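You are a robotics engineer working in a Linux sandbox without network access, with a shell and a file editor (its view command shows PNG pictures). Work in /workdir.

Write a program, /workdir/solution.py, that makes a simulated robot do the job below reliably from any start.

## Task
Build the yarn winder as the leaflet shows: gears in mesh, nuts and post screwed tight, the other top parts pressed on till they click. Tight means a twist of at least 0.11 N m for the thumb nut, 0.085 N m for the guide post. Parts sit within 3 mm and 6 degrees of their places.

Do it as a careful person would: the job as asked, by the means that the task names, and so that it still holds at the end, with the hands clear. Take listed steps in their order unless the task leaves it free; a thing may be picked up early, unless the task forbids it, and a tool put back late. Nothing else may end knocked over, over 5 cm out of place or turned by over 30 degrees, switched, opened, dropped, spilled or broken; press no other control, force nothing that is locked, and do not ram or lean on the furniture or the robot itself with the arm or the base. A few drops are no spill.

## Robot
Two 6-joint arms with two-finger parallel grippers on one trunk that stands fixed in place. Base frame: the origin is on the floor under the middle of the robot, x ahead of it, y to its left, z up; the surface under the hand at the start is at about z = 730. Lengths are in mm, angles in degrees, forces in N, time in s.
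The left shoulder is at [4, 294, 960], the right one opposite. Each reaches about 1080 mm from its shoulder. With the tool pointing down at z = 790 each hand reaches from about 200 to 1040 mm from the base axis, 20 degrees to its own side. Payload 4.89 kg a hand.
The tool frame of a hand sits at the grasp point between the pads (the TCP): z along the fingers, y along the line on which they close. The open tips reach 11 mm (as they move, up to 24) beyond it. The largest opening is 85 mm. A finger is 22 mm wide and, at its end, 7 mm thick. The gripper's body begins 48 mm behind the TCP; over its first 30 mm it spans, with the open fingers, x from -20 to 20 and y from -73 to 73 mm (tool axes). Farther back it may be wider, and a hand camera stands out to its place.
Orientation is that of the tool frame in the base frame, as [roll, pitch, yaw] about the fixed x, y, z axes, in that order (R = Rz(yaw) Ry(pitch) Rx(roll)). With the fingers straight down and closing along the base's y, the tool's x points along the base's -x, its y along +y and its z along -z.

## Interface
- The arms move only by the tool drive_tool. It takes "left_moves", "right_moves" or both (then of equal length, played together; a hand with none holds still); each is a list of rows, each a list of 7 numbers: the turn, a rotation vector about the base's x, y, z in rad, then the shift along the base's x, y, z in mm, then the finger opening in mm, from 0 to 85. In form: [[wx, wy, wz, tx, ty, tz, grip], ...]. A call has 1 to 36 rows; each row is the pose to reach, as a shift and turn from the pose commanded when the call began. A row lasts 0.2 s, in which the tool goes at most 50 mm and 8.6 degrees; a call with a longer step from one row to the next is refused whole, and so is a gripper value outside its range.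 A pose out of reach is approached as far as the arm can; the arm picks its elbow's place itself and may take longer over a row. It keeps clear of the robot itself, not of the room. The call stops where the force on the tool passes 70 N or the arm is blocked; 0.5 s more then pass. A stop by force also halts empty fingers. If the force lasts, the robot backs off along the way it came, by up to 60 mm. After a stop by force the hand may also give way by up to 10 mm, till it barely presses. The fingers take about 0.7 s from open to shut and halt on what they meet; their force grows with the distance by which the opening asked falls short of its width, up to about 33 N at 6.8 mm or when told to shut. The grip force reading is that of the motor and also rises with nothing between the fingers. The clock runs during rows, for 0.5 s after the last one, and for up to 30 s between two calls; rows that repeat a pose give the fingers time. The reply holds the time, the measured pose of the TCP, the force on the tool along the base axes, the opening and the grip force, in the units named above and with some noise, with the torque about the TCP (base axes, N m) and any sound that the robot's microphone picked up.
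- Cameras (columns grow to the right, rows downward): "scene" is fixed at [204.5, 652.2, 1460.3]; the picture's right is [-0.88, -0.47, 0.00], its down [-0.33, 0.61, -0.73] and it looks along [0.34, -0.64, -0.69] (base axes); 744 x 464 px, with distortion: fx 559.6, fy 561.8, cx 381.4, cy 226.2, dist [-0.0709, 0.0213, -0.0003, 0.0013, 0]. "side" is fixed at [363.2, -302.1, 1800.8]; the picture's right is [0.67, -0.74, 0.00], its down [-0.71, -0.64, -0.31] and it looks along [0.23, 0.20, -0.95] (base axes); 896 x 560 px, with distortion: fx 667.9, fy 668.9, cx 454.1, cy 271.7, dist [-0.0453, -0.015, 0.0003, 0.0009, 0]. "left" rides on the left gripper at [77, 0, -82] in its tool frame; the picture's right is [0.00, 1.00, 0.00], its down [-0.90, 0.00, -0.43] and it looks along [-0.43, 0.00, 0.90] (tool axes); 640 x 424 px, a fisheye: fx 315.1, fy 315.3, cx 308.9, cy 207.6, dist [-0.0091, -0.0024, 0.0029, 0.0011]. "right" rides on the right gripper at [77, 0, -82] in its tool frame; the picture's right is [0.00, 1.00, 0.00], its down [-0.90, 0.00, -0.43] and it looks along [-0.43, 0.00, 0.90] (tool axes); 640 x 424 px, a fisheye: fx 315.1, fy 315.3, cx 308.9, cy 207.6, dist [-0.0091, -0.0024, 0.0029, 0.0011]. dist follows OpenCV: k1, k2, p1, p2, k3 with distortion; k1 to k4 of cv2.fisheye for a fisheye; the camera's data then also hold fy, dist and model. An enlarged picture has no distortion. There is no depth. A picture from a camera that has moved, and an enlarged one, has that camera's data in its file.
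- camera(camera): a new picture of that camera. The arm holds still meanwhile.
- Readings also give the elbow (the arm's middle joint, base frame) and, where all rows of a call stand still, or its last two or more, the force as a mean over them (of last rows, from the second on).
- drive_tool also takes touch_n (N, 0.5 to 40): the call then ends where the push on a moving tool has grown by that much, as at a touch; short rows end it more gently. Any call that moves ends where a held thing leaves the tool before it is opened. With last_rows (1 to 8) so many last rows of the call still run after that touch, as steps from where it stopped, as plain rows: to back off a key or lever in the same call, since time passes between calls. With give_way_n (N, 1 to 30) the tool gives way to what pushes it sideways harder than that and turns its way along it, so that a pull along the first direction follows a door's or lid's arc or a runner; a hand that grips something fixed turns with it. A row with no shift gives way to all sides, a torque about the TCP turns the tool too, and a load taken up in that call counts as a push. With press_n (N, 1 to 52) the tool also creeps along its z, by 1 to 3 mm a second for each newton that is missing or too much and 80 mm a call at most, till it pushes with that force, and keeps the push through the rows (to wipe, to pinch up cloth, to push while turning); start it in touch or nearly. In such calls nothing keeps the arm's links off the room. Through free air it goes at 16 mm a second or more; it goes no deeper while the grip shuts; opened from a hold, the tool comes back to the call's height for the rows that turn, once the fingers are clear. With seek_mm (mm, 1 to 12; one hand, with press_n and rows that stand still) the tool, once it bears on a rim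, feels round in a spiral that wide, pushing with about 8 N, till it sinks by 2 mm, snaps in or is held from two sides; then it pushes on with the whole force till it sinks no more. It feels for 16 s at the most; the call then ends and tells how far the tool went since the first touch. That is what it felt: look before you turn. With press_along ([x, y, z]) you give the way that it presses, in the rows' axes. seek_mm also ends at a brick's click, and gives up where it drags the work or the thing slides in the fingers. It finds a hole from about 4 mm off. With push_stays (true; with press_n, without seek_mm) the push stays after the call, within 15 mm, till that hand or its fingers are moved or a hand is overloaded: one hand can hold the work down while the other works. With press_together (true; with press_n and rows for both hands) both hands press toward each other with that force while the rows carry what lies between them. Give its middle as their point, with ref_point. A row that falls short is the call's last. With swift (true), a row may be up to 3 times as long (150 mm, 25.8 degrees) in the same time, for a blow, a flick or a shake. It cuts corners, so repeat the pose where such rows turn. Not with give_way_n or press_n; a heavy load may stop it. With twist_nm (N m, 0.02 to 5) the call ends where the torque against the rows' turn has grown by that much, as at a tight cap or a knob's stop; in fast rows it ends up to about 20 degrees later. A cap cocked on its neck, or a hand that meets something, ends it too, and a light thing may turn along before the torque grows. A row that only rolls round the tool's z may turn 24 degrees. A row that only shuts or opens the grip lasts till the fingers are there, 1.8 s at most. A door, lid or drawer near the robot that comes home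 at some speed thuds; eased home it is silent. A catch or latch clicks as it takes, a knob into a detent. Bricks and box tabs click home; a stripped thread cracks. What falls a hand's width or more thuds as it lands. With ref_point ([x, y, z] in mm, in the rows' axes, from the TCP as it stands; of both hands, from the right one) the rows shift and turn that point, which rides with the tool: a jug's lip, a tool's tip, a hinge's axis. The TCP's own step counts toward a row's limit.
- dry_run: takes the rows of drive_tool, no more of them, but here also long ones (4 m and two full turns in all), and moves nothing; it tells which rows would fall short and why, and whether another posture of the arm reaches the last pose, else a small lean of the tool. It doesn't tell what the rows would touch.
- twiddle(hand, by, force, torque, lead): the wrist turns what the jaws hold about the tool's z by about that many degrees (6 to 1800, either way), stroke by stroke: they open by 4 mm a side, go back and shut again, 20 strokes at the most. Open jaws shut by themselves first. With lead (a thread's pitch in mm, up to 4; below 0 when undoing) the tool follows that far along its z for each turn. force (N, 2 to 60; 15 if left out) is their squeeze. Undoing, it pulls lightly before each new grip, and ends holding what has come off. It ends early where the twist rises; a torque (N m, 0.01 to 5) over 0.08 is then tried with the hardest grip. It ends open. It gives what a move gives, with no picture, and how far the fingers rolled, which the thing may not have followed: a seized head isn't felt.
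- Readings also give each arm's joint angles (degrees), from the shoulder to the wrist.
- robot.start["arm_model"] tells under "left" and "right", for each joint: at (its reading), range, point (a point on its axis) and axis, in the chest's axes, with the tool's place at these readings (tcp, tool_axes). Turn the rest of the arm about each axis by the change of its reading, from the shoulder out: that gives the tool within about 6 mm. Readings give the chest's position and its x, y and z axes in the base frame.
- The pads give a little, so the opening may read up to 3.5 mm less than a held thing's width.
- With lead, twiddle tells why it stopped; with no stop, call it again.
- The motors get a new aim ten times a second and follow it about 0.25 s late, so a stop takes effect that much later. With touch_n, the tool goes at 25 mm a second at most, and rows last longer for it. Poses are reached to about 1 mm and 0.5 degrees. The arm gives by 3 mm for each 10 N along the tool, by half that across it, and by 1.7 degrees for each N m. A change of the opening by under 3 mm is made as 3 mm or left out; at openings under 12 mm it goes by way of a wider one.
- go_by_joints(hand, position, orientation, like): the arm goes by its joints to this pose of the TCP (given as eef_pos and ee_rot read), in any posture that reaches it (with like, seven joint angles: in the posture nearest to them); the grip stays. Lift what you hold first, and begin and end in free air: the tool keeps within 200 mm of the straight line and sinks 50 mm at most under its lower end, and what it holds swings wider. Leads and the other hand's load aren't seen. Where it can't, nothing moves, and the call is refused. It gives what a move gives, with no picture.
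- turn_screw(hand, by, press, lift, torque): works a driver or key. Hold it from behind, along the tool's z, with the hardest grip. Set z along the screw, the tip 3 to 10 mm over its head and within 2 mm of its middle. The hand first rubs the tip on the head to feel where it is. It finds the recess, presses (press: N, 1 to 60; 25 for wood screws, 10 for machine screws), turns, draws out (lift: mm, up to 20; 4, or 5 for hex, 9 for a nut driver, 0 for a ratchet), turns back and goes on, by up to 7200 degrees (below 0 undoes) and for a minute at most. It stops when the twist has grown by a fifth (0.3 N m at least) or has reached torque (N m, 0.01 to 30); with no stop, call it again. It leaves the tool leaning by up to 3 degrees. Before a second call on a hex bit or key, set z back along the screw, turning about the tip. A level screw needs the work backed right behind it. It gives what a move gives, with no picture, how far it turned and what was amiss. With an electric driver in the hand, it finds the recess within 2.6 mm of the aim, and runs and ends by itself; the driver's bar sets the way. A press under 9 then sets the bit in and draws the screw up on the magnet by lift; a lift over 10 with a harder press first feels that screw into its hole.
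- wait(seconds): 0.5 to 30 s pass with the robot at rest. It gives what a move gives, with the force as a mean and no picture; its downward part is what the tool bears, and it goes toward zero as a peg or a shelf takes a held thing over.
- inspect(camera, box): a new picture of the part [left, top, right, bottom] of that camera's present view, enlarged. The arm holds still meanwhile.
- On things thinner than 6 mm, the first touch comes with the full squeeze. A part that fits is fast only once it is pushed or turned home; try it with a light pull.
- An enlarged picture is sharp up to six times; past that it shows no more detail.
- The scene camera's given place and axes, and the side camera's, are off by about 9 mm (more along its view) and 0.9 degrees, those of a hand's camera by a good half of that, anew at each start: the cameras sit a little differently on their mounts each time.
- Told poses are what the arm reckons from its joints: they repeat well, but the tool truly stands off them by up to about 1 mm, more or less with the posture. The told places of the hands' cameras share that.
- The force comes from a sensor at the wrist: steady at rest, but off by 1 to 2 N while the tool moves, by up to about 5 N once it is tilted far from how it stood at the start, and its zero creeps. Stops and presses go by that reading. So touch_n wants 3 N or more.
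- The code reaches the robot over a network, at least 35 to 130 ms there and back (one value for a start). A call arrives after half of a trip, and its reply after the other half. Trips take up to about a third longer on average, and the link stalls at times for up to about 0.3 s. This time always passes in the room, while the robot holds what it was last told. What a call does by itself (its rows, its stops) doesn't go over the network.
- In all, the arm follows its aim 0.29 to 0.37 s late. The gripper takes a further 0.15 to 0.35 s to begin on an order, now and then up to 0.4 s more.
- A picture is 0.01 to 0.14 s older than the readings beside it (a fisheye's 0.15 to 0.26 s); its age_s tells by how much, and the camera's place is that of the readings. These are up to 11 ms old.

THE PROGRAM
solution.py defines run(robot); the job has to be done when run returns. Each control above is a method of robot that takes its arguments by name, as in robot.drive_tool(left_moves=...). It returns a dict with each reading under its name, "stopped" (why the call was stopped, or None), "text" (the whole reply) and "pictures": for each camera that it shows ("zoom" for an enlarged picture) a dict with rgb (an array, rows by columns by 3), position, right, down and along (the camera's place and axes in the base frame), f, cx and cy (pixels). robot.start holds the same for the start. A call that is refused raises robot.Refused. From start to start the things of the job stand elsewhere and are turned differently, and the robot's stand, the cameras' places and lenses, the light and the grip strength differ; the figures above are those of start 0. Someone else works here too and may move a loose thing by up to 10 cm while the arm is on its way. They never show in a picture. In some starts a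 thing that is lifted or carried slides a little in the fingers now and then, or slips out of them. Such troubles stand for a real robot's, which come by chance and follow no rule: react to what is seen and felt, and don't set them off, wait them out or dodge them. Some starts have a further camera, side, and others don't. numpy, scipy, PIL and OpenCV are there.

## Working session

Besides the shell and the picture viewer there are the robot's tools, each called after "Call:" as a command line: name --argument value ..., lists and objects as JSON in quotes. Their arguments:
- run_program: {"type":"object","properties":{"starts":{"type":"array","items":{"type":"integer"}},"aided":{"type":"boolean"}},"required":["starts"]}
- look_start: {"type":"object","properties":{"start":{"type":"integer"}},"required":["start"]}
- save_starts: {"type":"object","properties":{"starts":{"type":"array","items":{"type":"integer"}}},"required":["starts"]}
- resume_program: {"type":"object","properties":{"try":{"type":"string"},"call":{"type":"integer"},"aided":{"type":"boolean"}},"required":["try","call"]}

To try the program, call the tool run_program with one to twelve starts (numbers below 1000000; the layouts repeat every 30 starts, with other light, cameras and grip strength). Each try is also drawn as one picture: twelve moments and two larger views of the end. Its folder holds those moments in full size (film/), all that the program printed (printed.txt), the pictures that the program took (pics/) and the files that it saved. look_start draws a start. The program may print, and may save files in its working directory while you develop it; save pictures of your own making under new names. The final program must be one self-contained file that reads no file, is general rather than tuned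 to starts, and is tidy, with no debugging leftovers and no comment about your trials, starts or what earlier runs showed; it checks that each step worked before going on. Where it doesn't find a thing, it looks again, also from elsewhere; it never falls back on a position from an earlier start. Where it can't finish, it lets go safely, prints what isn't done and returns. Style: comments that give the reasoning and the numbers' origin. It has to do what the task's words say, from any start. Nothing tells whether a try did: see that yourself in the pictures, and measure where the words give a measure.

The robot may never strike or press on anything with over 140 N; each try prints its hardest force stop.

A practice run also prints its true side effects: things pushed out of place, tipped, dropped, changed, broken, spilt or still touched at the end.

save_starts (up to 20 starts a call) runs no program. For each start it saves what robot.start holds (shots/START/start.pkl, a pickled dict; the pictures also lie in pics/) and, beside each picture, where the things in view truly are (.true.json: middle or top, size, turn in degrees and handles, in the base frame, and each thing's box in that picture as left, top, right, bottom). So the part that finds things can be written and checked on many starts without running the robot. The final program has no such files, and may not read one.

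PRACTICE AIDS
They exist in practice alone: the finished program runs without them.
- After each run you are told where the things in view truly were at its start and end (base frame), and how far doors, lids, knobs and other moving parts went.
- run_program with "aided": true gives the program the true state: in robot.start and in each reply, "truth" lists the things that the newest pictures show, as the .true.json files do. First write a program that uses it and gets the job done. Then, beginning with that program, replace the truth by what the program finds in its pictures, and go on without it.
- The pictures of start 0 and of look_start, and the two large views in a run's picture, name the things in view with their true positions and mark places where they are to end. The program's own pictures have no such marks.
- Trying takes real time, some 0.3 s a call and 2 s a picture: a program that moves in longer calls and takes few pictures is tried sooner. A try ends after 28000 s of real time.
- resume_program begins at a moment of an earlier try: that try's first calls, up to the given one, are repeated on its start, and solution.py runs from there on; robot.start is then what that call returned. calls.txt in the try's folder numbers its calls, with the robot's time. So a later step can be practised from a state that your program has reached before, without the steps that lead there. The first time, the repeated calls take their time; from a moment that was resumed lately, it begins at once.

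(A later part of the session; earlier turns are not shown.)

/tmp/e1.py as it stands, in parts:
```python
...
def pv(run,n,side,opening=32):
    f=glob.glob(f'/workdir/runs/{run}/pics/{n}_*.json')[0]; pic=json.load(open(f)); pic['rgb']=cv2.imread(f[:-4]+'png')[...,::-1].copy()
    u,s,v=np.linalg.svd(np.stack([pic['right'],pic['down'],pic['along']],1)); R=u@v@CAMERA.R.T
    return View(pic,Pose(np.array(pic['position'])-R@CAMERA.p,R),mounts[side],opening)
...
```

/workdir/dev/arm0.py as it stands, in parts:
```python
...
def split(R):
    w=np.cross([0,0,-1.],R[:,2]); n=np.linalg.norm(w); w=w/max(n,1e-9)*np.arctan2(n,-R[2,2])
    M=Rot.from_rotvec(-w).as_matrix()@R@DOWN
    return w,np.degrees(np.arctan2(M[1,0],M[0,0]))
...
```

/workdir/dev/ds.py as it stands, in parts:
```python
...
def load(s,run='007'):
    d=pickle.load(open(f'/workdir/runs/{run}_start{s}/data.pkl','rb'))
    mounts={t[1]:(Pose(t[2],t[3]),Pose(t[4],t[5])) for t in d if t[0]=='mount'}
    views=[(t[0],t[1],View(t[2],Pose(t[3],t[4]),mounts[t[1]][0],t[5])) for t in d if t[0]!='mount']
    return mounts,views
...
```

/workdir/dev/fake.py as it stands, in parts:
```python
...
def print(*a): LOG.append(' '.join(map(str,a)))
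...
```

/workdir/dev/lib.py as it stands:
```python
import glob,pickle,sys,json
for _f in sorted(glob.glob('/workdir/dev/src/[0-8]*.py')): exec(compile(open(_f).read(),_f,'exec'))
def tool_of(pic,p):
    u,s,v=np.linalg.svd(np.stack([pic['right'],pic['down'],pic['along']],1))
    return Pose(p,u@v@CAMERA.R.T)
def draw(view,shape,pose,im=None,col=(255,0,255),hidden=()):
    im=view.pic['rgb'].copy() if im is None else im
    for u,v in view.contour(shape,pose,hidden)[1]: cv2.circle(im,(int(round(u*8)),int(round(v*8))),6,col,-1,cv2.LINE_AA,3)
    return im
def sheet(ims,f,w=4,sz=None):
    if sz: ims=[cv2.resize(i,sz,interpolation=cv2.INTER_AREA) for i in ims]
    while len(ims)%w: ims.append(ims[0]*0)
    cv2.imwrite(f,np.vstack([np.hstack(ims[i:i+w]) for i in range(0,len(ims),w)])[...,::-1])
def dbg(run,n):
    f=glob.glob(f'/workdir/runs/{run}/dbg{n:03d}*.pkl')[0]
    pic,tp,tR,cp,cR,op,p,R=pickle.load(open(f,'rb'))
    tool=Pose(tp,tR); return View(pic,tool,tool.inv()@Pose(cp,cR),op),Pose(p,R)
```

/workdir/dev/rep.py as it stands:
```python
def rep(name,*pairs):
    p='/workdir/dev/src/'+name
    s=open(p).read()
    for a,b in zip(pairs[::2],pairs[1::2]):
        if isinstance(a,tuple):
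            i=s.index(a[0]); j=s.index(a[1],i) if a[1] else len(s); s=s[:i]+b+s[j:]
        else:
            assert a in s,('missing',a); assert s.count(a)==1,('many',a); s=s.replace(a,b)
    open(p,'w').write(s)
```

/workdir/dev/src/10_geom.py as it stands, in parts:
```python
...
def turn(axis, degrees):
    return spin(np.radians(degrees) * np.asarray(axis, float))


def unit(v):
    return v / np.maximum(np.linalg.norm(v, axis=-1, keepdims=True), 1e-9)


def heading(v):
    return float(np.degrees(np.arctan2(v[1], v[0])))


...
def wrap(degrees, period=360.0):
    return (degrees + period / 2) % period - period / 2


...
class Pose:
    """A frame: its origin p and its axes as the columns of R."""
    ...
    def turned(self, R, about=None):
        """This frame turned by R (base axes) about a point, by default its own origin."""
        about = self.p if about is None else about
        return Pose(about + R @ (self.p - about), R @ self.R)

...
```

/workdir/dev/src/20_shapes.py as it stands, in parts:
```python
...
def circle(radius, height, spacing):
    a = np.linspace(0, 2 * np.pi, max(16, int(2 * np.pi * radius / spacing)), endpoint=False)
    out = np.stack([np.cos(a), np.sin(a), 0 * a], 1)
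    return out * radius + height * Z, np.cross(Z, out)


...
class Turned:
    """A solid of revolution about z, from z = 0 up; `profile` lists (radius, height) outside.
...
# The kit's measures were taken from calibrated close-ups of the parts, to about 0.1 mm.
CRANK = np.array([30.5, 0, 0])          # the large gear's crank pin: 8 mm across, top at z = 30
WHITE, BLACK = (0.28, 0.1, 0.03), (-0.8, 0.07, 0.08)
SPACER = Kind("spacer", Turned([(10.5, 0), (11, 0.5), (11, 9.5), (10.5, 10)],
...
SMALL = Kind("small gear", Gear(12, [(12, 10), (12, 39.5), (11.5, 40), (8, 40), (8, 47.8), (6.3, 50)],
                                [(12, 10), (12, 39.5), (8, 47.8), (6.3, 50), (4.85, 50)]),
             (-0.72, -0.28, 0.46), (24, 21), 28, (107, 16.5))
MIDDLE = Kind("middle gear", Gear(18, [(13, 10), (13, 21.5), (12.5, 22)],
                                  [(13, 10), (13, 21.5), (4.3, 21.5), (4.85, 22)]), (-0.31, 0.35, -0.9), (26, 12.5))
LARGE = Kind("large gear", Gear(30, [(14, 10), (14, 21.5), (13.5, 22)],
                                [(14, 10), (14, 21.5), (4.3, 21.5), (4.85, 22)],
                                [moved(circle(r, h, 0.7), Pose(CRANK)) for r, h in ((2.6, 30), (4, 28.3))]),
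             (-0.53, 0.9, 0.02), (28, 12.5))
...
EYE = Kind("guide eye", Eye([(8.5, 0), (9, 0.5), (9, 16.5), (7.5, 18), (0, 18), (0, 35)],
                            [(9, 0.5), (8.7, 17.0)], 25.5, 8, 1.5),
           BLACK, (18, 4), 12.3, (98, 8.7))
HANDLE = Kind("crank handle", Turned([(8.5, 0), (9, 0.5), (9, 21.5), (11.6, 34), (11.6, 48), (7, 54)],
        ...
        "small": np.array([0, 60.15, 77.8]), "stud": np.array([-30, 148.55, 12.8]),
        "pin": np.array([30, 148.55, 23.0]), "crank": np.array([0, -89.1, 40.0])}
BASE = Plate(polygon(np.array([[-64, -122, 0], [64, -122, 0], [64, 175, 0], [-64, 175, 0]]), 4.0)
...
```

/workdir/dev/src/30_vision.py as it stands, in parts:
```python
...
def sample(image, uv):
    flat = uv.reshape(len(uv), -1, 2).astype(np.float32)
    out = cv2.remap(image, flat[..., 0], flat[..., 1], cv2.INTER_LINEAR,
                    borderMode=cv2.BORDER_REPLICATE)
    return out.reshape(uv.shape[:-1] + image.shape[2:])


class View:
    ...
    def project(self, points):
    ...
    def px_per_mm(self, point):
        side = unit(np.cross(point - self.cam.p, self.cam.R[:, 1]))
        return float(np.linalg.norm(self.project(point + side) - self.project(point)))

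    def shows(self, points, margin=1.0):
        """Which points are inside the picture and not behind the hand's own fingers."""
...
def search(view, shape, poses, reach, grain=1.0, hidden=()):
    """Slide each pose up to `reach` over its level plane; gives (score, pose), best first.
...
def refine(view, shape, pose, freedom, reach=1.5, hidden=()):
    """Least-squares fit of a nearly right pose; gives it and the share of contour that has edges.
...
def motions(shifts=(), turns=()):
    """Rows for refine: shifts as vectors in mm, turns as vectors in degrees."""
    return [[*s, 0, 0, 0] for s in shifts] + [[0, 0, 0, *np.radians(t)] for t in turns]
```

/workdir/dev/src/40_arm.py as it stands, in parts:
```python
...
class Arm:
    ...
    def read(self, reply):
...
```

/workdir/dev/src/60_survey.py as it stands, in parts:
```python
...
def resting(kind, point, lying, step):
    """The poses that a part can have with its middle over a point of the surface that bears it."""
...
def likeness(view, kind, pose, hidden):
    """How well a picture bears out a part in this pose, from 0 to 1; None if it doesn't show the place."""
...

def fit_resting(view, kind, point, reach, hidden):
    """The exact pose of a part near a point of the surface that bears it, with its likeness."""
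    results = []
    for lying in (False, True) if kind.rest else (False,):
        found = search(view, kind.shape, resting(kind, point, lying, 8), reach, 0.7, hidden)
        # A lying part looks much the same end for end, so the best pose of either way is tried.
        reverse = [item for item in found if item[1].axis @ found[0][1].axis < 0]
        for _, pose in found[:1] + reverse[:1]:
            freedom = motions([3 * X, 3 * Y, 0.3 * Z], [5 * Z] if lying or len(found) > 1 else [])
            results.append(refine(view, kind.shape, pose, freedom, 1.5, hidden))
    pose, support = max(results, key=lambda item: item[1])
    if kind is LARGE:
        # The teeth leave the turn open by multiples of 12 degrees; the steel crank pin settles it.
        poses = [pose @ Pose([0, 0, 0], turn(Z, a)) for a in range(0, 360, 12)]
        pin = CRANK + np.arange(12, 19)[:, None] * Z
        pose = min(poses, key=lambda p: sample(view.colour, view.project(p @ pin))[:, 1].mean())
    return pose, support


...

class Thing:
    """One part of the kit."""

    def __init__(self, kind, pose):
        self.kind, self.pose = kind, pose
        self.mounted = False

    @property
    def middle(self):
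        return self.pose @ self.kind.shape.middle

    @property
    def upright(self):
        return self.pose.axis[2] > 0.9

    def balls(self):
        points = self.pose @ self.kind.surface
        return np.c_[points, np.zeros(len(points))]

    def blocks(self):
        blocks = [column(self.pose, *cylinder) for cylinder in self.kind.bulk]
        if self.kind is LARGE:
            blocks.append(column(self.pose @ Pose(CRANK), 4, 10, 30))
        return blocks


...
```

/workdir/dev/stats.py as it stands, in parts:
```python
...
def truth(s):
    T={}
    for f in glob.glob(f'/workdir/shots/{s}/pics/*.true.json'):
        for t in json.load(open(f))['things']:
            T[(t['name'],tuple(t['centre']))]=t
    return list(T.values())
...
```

```bash
cd /workdir && cp -r dev/src /tmp/src_ctx3 && python3 - <<'E'
exec(open('/workdir/dev/rep.py').read())
rep('20_shapes.py',
'''CRANK = np.array([30.5, 0, 0])          # the large gear's crank pin: 8 mm across, top at z = 30
''','''CRANK = np.array([30.5, 0, 0])          # where the crank pin stands on the large gear
CRANK_PIN = Turned([(4, 10), (4, 28.3), (2.6, 30)], [(4, 10), (4, 28.3), (2.6, 30)], 0.7)
''',
'''           BLACK, (18, 4), 12.3, (98, 8.7))''','''           BLACK, (18, 4), 6.8, (98, 8.4))       # gripped low, or the pads pinch the wider ring''',
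'''"pin": np.array([30, 148.55, 23.0])''','''"pin": np.array([35, 148.55, 23.0])''')
rep('60_survey.py',
('def fit_resting(','class Thing:'),'''def find_crank(view, pose, step):
    """The large gear's pose, turned by a multiple of `step` so that its crank pin is where it is seen."""
    poses = [pose @ Pose([0, 0, 0], turn(Z, a)) for a in np.arange(0, 360, step)]
    # The pin is the one thing on that circle that isn't red.
    inside = CRANK + np.vstack([circle(2.8, height, 1)[0] for height in range(11, 30, 2)])
    return min(poses, key=lambda p: sample(view.colour, view.project(p @ inside))[:, 1].mean())


def fit_resting(view, kind, point, reach, hidden):
    """The exact pose of a part near a point of the surface that bears it."""
    results = []
    for lying in (False, True) if kind.rest else (False,):
        found = search(view, kind.shape, resting(kind, point, lying, 8), reach, 0.7, hidden)
        # A lying part looks much the same end for end, so the best pose of either way is tried.
        reverse = [item for item in found if item[1].axis @ found[0][1].axis < 0]
        for _, pose in found[:1] + reverse[:1]:
            turns = [5 * Z] if lying or len(found) > 1 else []
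            if lying and kind is EYE:
                # Its ring needn't lie level.
                rolled = [(pose @ Pose([0, 0, 0], turn(Z, roll))).turned(turn(Z, yaw), pose @ kind.shape.middle)
                          for roll in range(-40, 41, 10) for yaw in (-6, -3, 0, 3, 6)]
                pose = search(view, kind.shape, rolled, 4, 0.4, hidden)[0][1]
                turns.append(8 * pose.axis)
            results.append(refine(view, kind.shape, pose, motions([3 * X, 3 * Y, 0.3 * Z], turns), 1.5, hidden))
    pose = max(results, key=lambda item: item[1])[0]
    # The teeth leave the large gear's turn open by multiples of 12 degrees.
    return find_crank(view, pose, 12) if kind is LARGE else pose


def fit_held(view, kind, pose):
    """The pose of a part between the pads, last known as `pose`, and the share of contour seen."""
    x, y, z = view.tool.R.T
    middle = pose @ kind.shape.middle
    twist = [3 * pose.axis] if kind is EYE or isinstance(kind.shape, Gear) else []

    def fitted(poses):
        found = search(view, kind.shape, poses, 2.0, 0.4)[0][1]
        if kind is EYE:
            rolled = [found @ Pose([0, 0, 0], turn(Z, a)) for a in range(-32, 33, 4)]
            found = search(view, kind.shape, rolled, 1.0, 0.3)[0][1]
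        return refine(view, kind.shape, found, motions([0.5 * x, 0.5 * y, 0.5 * z], [y] + twist), 0.6)

    # Mostly it sits as it did. Else its weight has drawn it down or swung it about the line between the pads.
    best, support = fitted([pose])
    rating = support + 0.05
    for drops in ((0, 2, 4), (6, 8, 10, 12)):
        slid, seen = fitted([pose.turned(turn(y, tilt), middle) + -drop * Z
                             for drop in drops for tilt in range(-20, 21, 4)])
        shift = slid @ kind.shape.middle - middle
        # A shift along the line of sight hardly shows, so a flaw of the model can feign it.
        doubt = 0.015 * abs(shift @ unit(middle - view.cam.p))
        print("   same", round(support, 2), "slid", round(seen, 2), (shift @ view.tool.R).round(1), round(doubt, 2))  # dev
        if seen - doubt > rating:
            best, support, rating = slid, seen, seen - doubt
    return best, support


def twins(kind, pose):
    """The poses in which a part looks as it does in this one."""
    period = 180 if kind is EYE else 360 / kind.shape.teeth if kind in (SMALL, MIDDLE) else 360
    ends = [pose, pose @ Pose(kind.height * Z, turn(X, 180))] if kind.even else [pose]
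    return [end @ Pose([0, 0, 0], turn(Z, a)) for end in ends for a in np.arange(0, 360, period)]


''')
E
cat > /tmp/c1.py <<'E'
exec(open('/workdir/dev/ds.py').read())
ims=[]
for s in range(12):
    m,vs=load(s); t=[t for t in truth(s) if t['name']=='large gear'][0]; c=np.r_[t['centre'][:2],730.]
    out=[]
    for tag,a,v in vs:
        if tag!='first' and v.shows((c+[[50,0,10],[-50,0,10],[0,50,10],[0,-50,10]])).all() and v.px_per_mm(c)>0.9:
            p=fit_resting(v,LARGE,c,6,[]); out.append(f"{wrap(heading(p.R[:,0])-t['yaw']):.0f}/{v.px_per_mm(c):.1f}")
    print(s,t['yaw'],out)
exec(open('/tmp/e1.py').read().split("if __name__")[0])
for n in (182,185):
    v=pv('010_start0',n,'right',85); p=fit_resting(v,LARGE,np.array([659,-246,731.]),10,[]); print(heading(p.R[:,0]),p.p); ims.append(draw(v,LARGE.shape,p))
for n,side,c in [(400,'left',(817,295)),(403,'left',(817,295)),(416,'left',(708,287)),(419,'left',(708,287)),(433,'left',(454,75)),(438,'right',(454,75)),(443,'left',(454,75)),(448,'right',(454,75))]:
    v=pv('015_start0',n,side,85 if n in(400,416,433) else 32); p=fit_resting(v,EYE,np.r_[c,bases[side].p[2]-20],14,[])
    print(n,(p@EYE.shape.middle).round(1),'yaw',round(heading(p.axis),1),'roll',round(np.degrees(np.arcsin(p.R[2,1])),1),round(likeness(v,EYE,p,[]),2)); ims.append(draw(v,EYE.shape,p))
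sheet(ims,'/tmp/o.png',5,(384,384))
E
time python3 /tmp/c1.py
```

```text
0 26.0 ['1/1.3', '-47/1.4', '1/1.3', '-47/1.4']
1 157.0 []
2 -33.0 ['0/1.0', '0/1.0']
3 -14.0 []
4 -99.0 ['1/1.5', '0/1.5', '0/1.5', '0/1.5']
5 -74.0 ['1/1.0', '1/0.9']
6 61.0 ['0/0.9']
7 165.0 ['-0/1.5', '-0/1.5', '-0/1.6', '-0/1.0', '-0/1.3', '-0/1.5', '-0/1.5', '-0/1.6', '-0/1.0', '-0/1.3']
8 -174.0 ['-0/0.9']
9 -100.0 ['0/1.6', '0/1.7', '0/1.5', '0/1.5', '0/2.1', '-0/1.6', '-0/1.6', '-0/1.5', '-0/1.5', '-0/2.0']
10 -161.0 ['0/1.5', '0/0.9', '0/1.0', '0/1.3']
11 90.0 ['-0/1.4', '-0/1.5', '0/1.0', '0/1.4', '0/1.0']
26.57512431695589 [ 660.48918288 -245.46690052  731.02393133]
26.45844294299157 [ 660.42400689 -246.00425647  731.03965378]
400 [817.9 295.  738.4] yaw 169.3 roll 8.2 0.47
403 [815.3 296.  738.3] yaw 167.7 roll -8.0 0.53
416 [708.9 286.4 738.3] yaw 12.0 roll 26.9 0.47
419 [708.  286.9 738.3] yaw 12.4 roll 10.3 0.5
433 [454.9  75.2 738.3] yaw -41.8 roll 11.5 0.51
438 [457.8  72.9 739.3] yaw -42.0 roll 11.4 0.55
443 [454.6  76.2 738.3] yaw -41.1 roll 8.3 0.54
448 [457.3  72.9 739.3] yaw -44.3 roll 13.9 0.5
real	0m11.197s
user	0m7.848s
sys	0m0.824s
```

View /tmp/o.png

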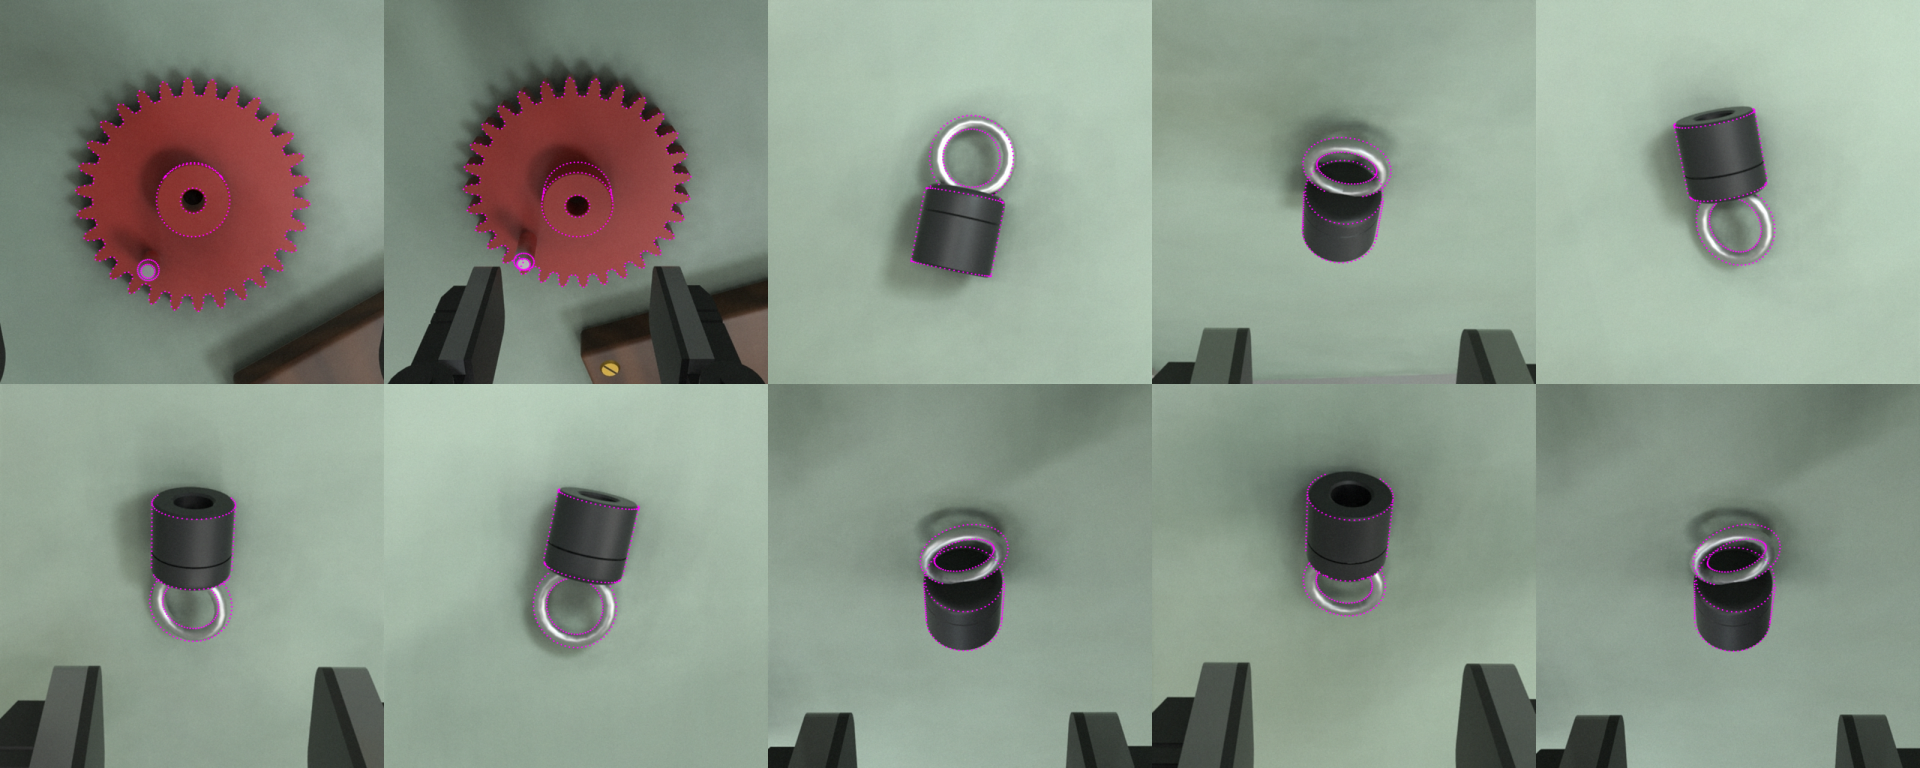

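```bash
cd /workdir && python3 - <<'E'
exec(open('/workdir/dev/rep.py').read())
rep('60_survey.py',
('def find_crank(','def fit_resting('),'''def find_crank(view, pose, step):
    """The large gear's pose, turned by a multiple of `step` so that its crank pin is where it is seen."""
    def rating(pin):
        # The pin has edges, and its top is the one bright thing on that circle that isn't red.
        brightness, redness, _ = sample(view.colour, view.project(pin @ circle(1.5, 30, 1)[0])).mean(0)
        return search(view, CRANK_PIN, [pin], 0.4, 0.4)[0][0] + (brightness - redness) / 4

    poses = [pose @ Pose([0, 0, 0], turn(Z, a)) for a in np.arange(0, 360, step)]
    return max(poses, key=lambda gear: rating(gear @ Pose(CRANK)))


''')
E
cat > /tmp/c1.py <<'E'
exec(open('/workdir/dev/ds.py').read())
ims=[]
for s in range(12):
    m,vs=load(s); t=[t for t in truth(s) if t['name']=='large gear'][0]; c=np.r_[t['centre'][:2],730.]
    out=[]
    for tag,a,v in vs:
        if tag!='first' and v.shows((c+[[50,0,10],[-50,0,10],[0,50,10],[0,-50,10]])).all() and v.px_per_mm(c)>0.8:
            p=fit_resting(v,LARGE,c,6,[]); out.append(f"{wrap(heading(p.R[:,0])-t['yaw']):.0f}/{v.px_per_mm(c):.1f}")
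    print(s,t['yaw'],out)
exec(open('/tmp/e1.py').read().split("if __name__")[0])
for n in (182,185):
    v=pv('010_start0',n,'right',85); p=fit_resting(v,LARGE,np.array([659,-246,731.]),10,[]); print(heading(p.R[:,0]),p.p); t=time.time(); print(heading(find_crank(v,p,1).R[:,0]),time.time()-t)
E
time python3 /tmp/c1.py
```

```text
0 26.0 ['1/1.3', '1/1.4', '1/1.3', '1/1.4']
1 157.0 ['0/0.8']
2 -33.0 ['0/1.0', '0/1.0', '0/0.8']
3 -14.0 []
4 -99.0 ['1/1.5', '0/1.5', '0/1.5', '0/1.5']
5 -74.0 ['1/1.0', '1/0.9', '1/0.8']
6 61.0 ['0/0.9']
7 165.0 ['-0/1.5', '-0/1.5', '-0/1.6', '-0/1.0', '-0/1.3', '-0/1.5', '-0/1.5', '-0/1.6', '-0/1.0', '-0/1.3']
8 -174.0 ['-0/0.9', '-0/0.8']
9 -100.0 ['0/1.6', '0/1.7', '0/1.5', '0/1.5', '0/2.1', '-0/1.6', '-0/1.6', '-0/1.5', '-0/1.5', '-0/2.0']
10 -161.0 ['0/1.5', '0/0.9', '0/1.0', '0/1.3']
11 90.0 ['-0/1.4', '-0/1.5', '0/1.0', '0/1.4', '0/1.0']
26.57512431695589 [ 660.48918288 -245.46690052  731.02393133]
26.57512431695589 2.99709415435791
26.45844294299157 [ 660.42400689 -246.00425647  731.03965378]
26.45844294299157 2.0137767791748047
real	0m19.798s
user	0m15.358s
sys	0m1.533s
```

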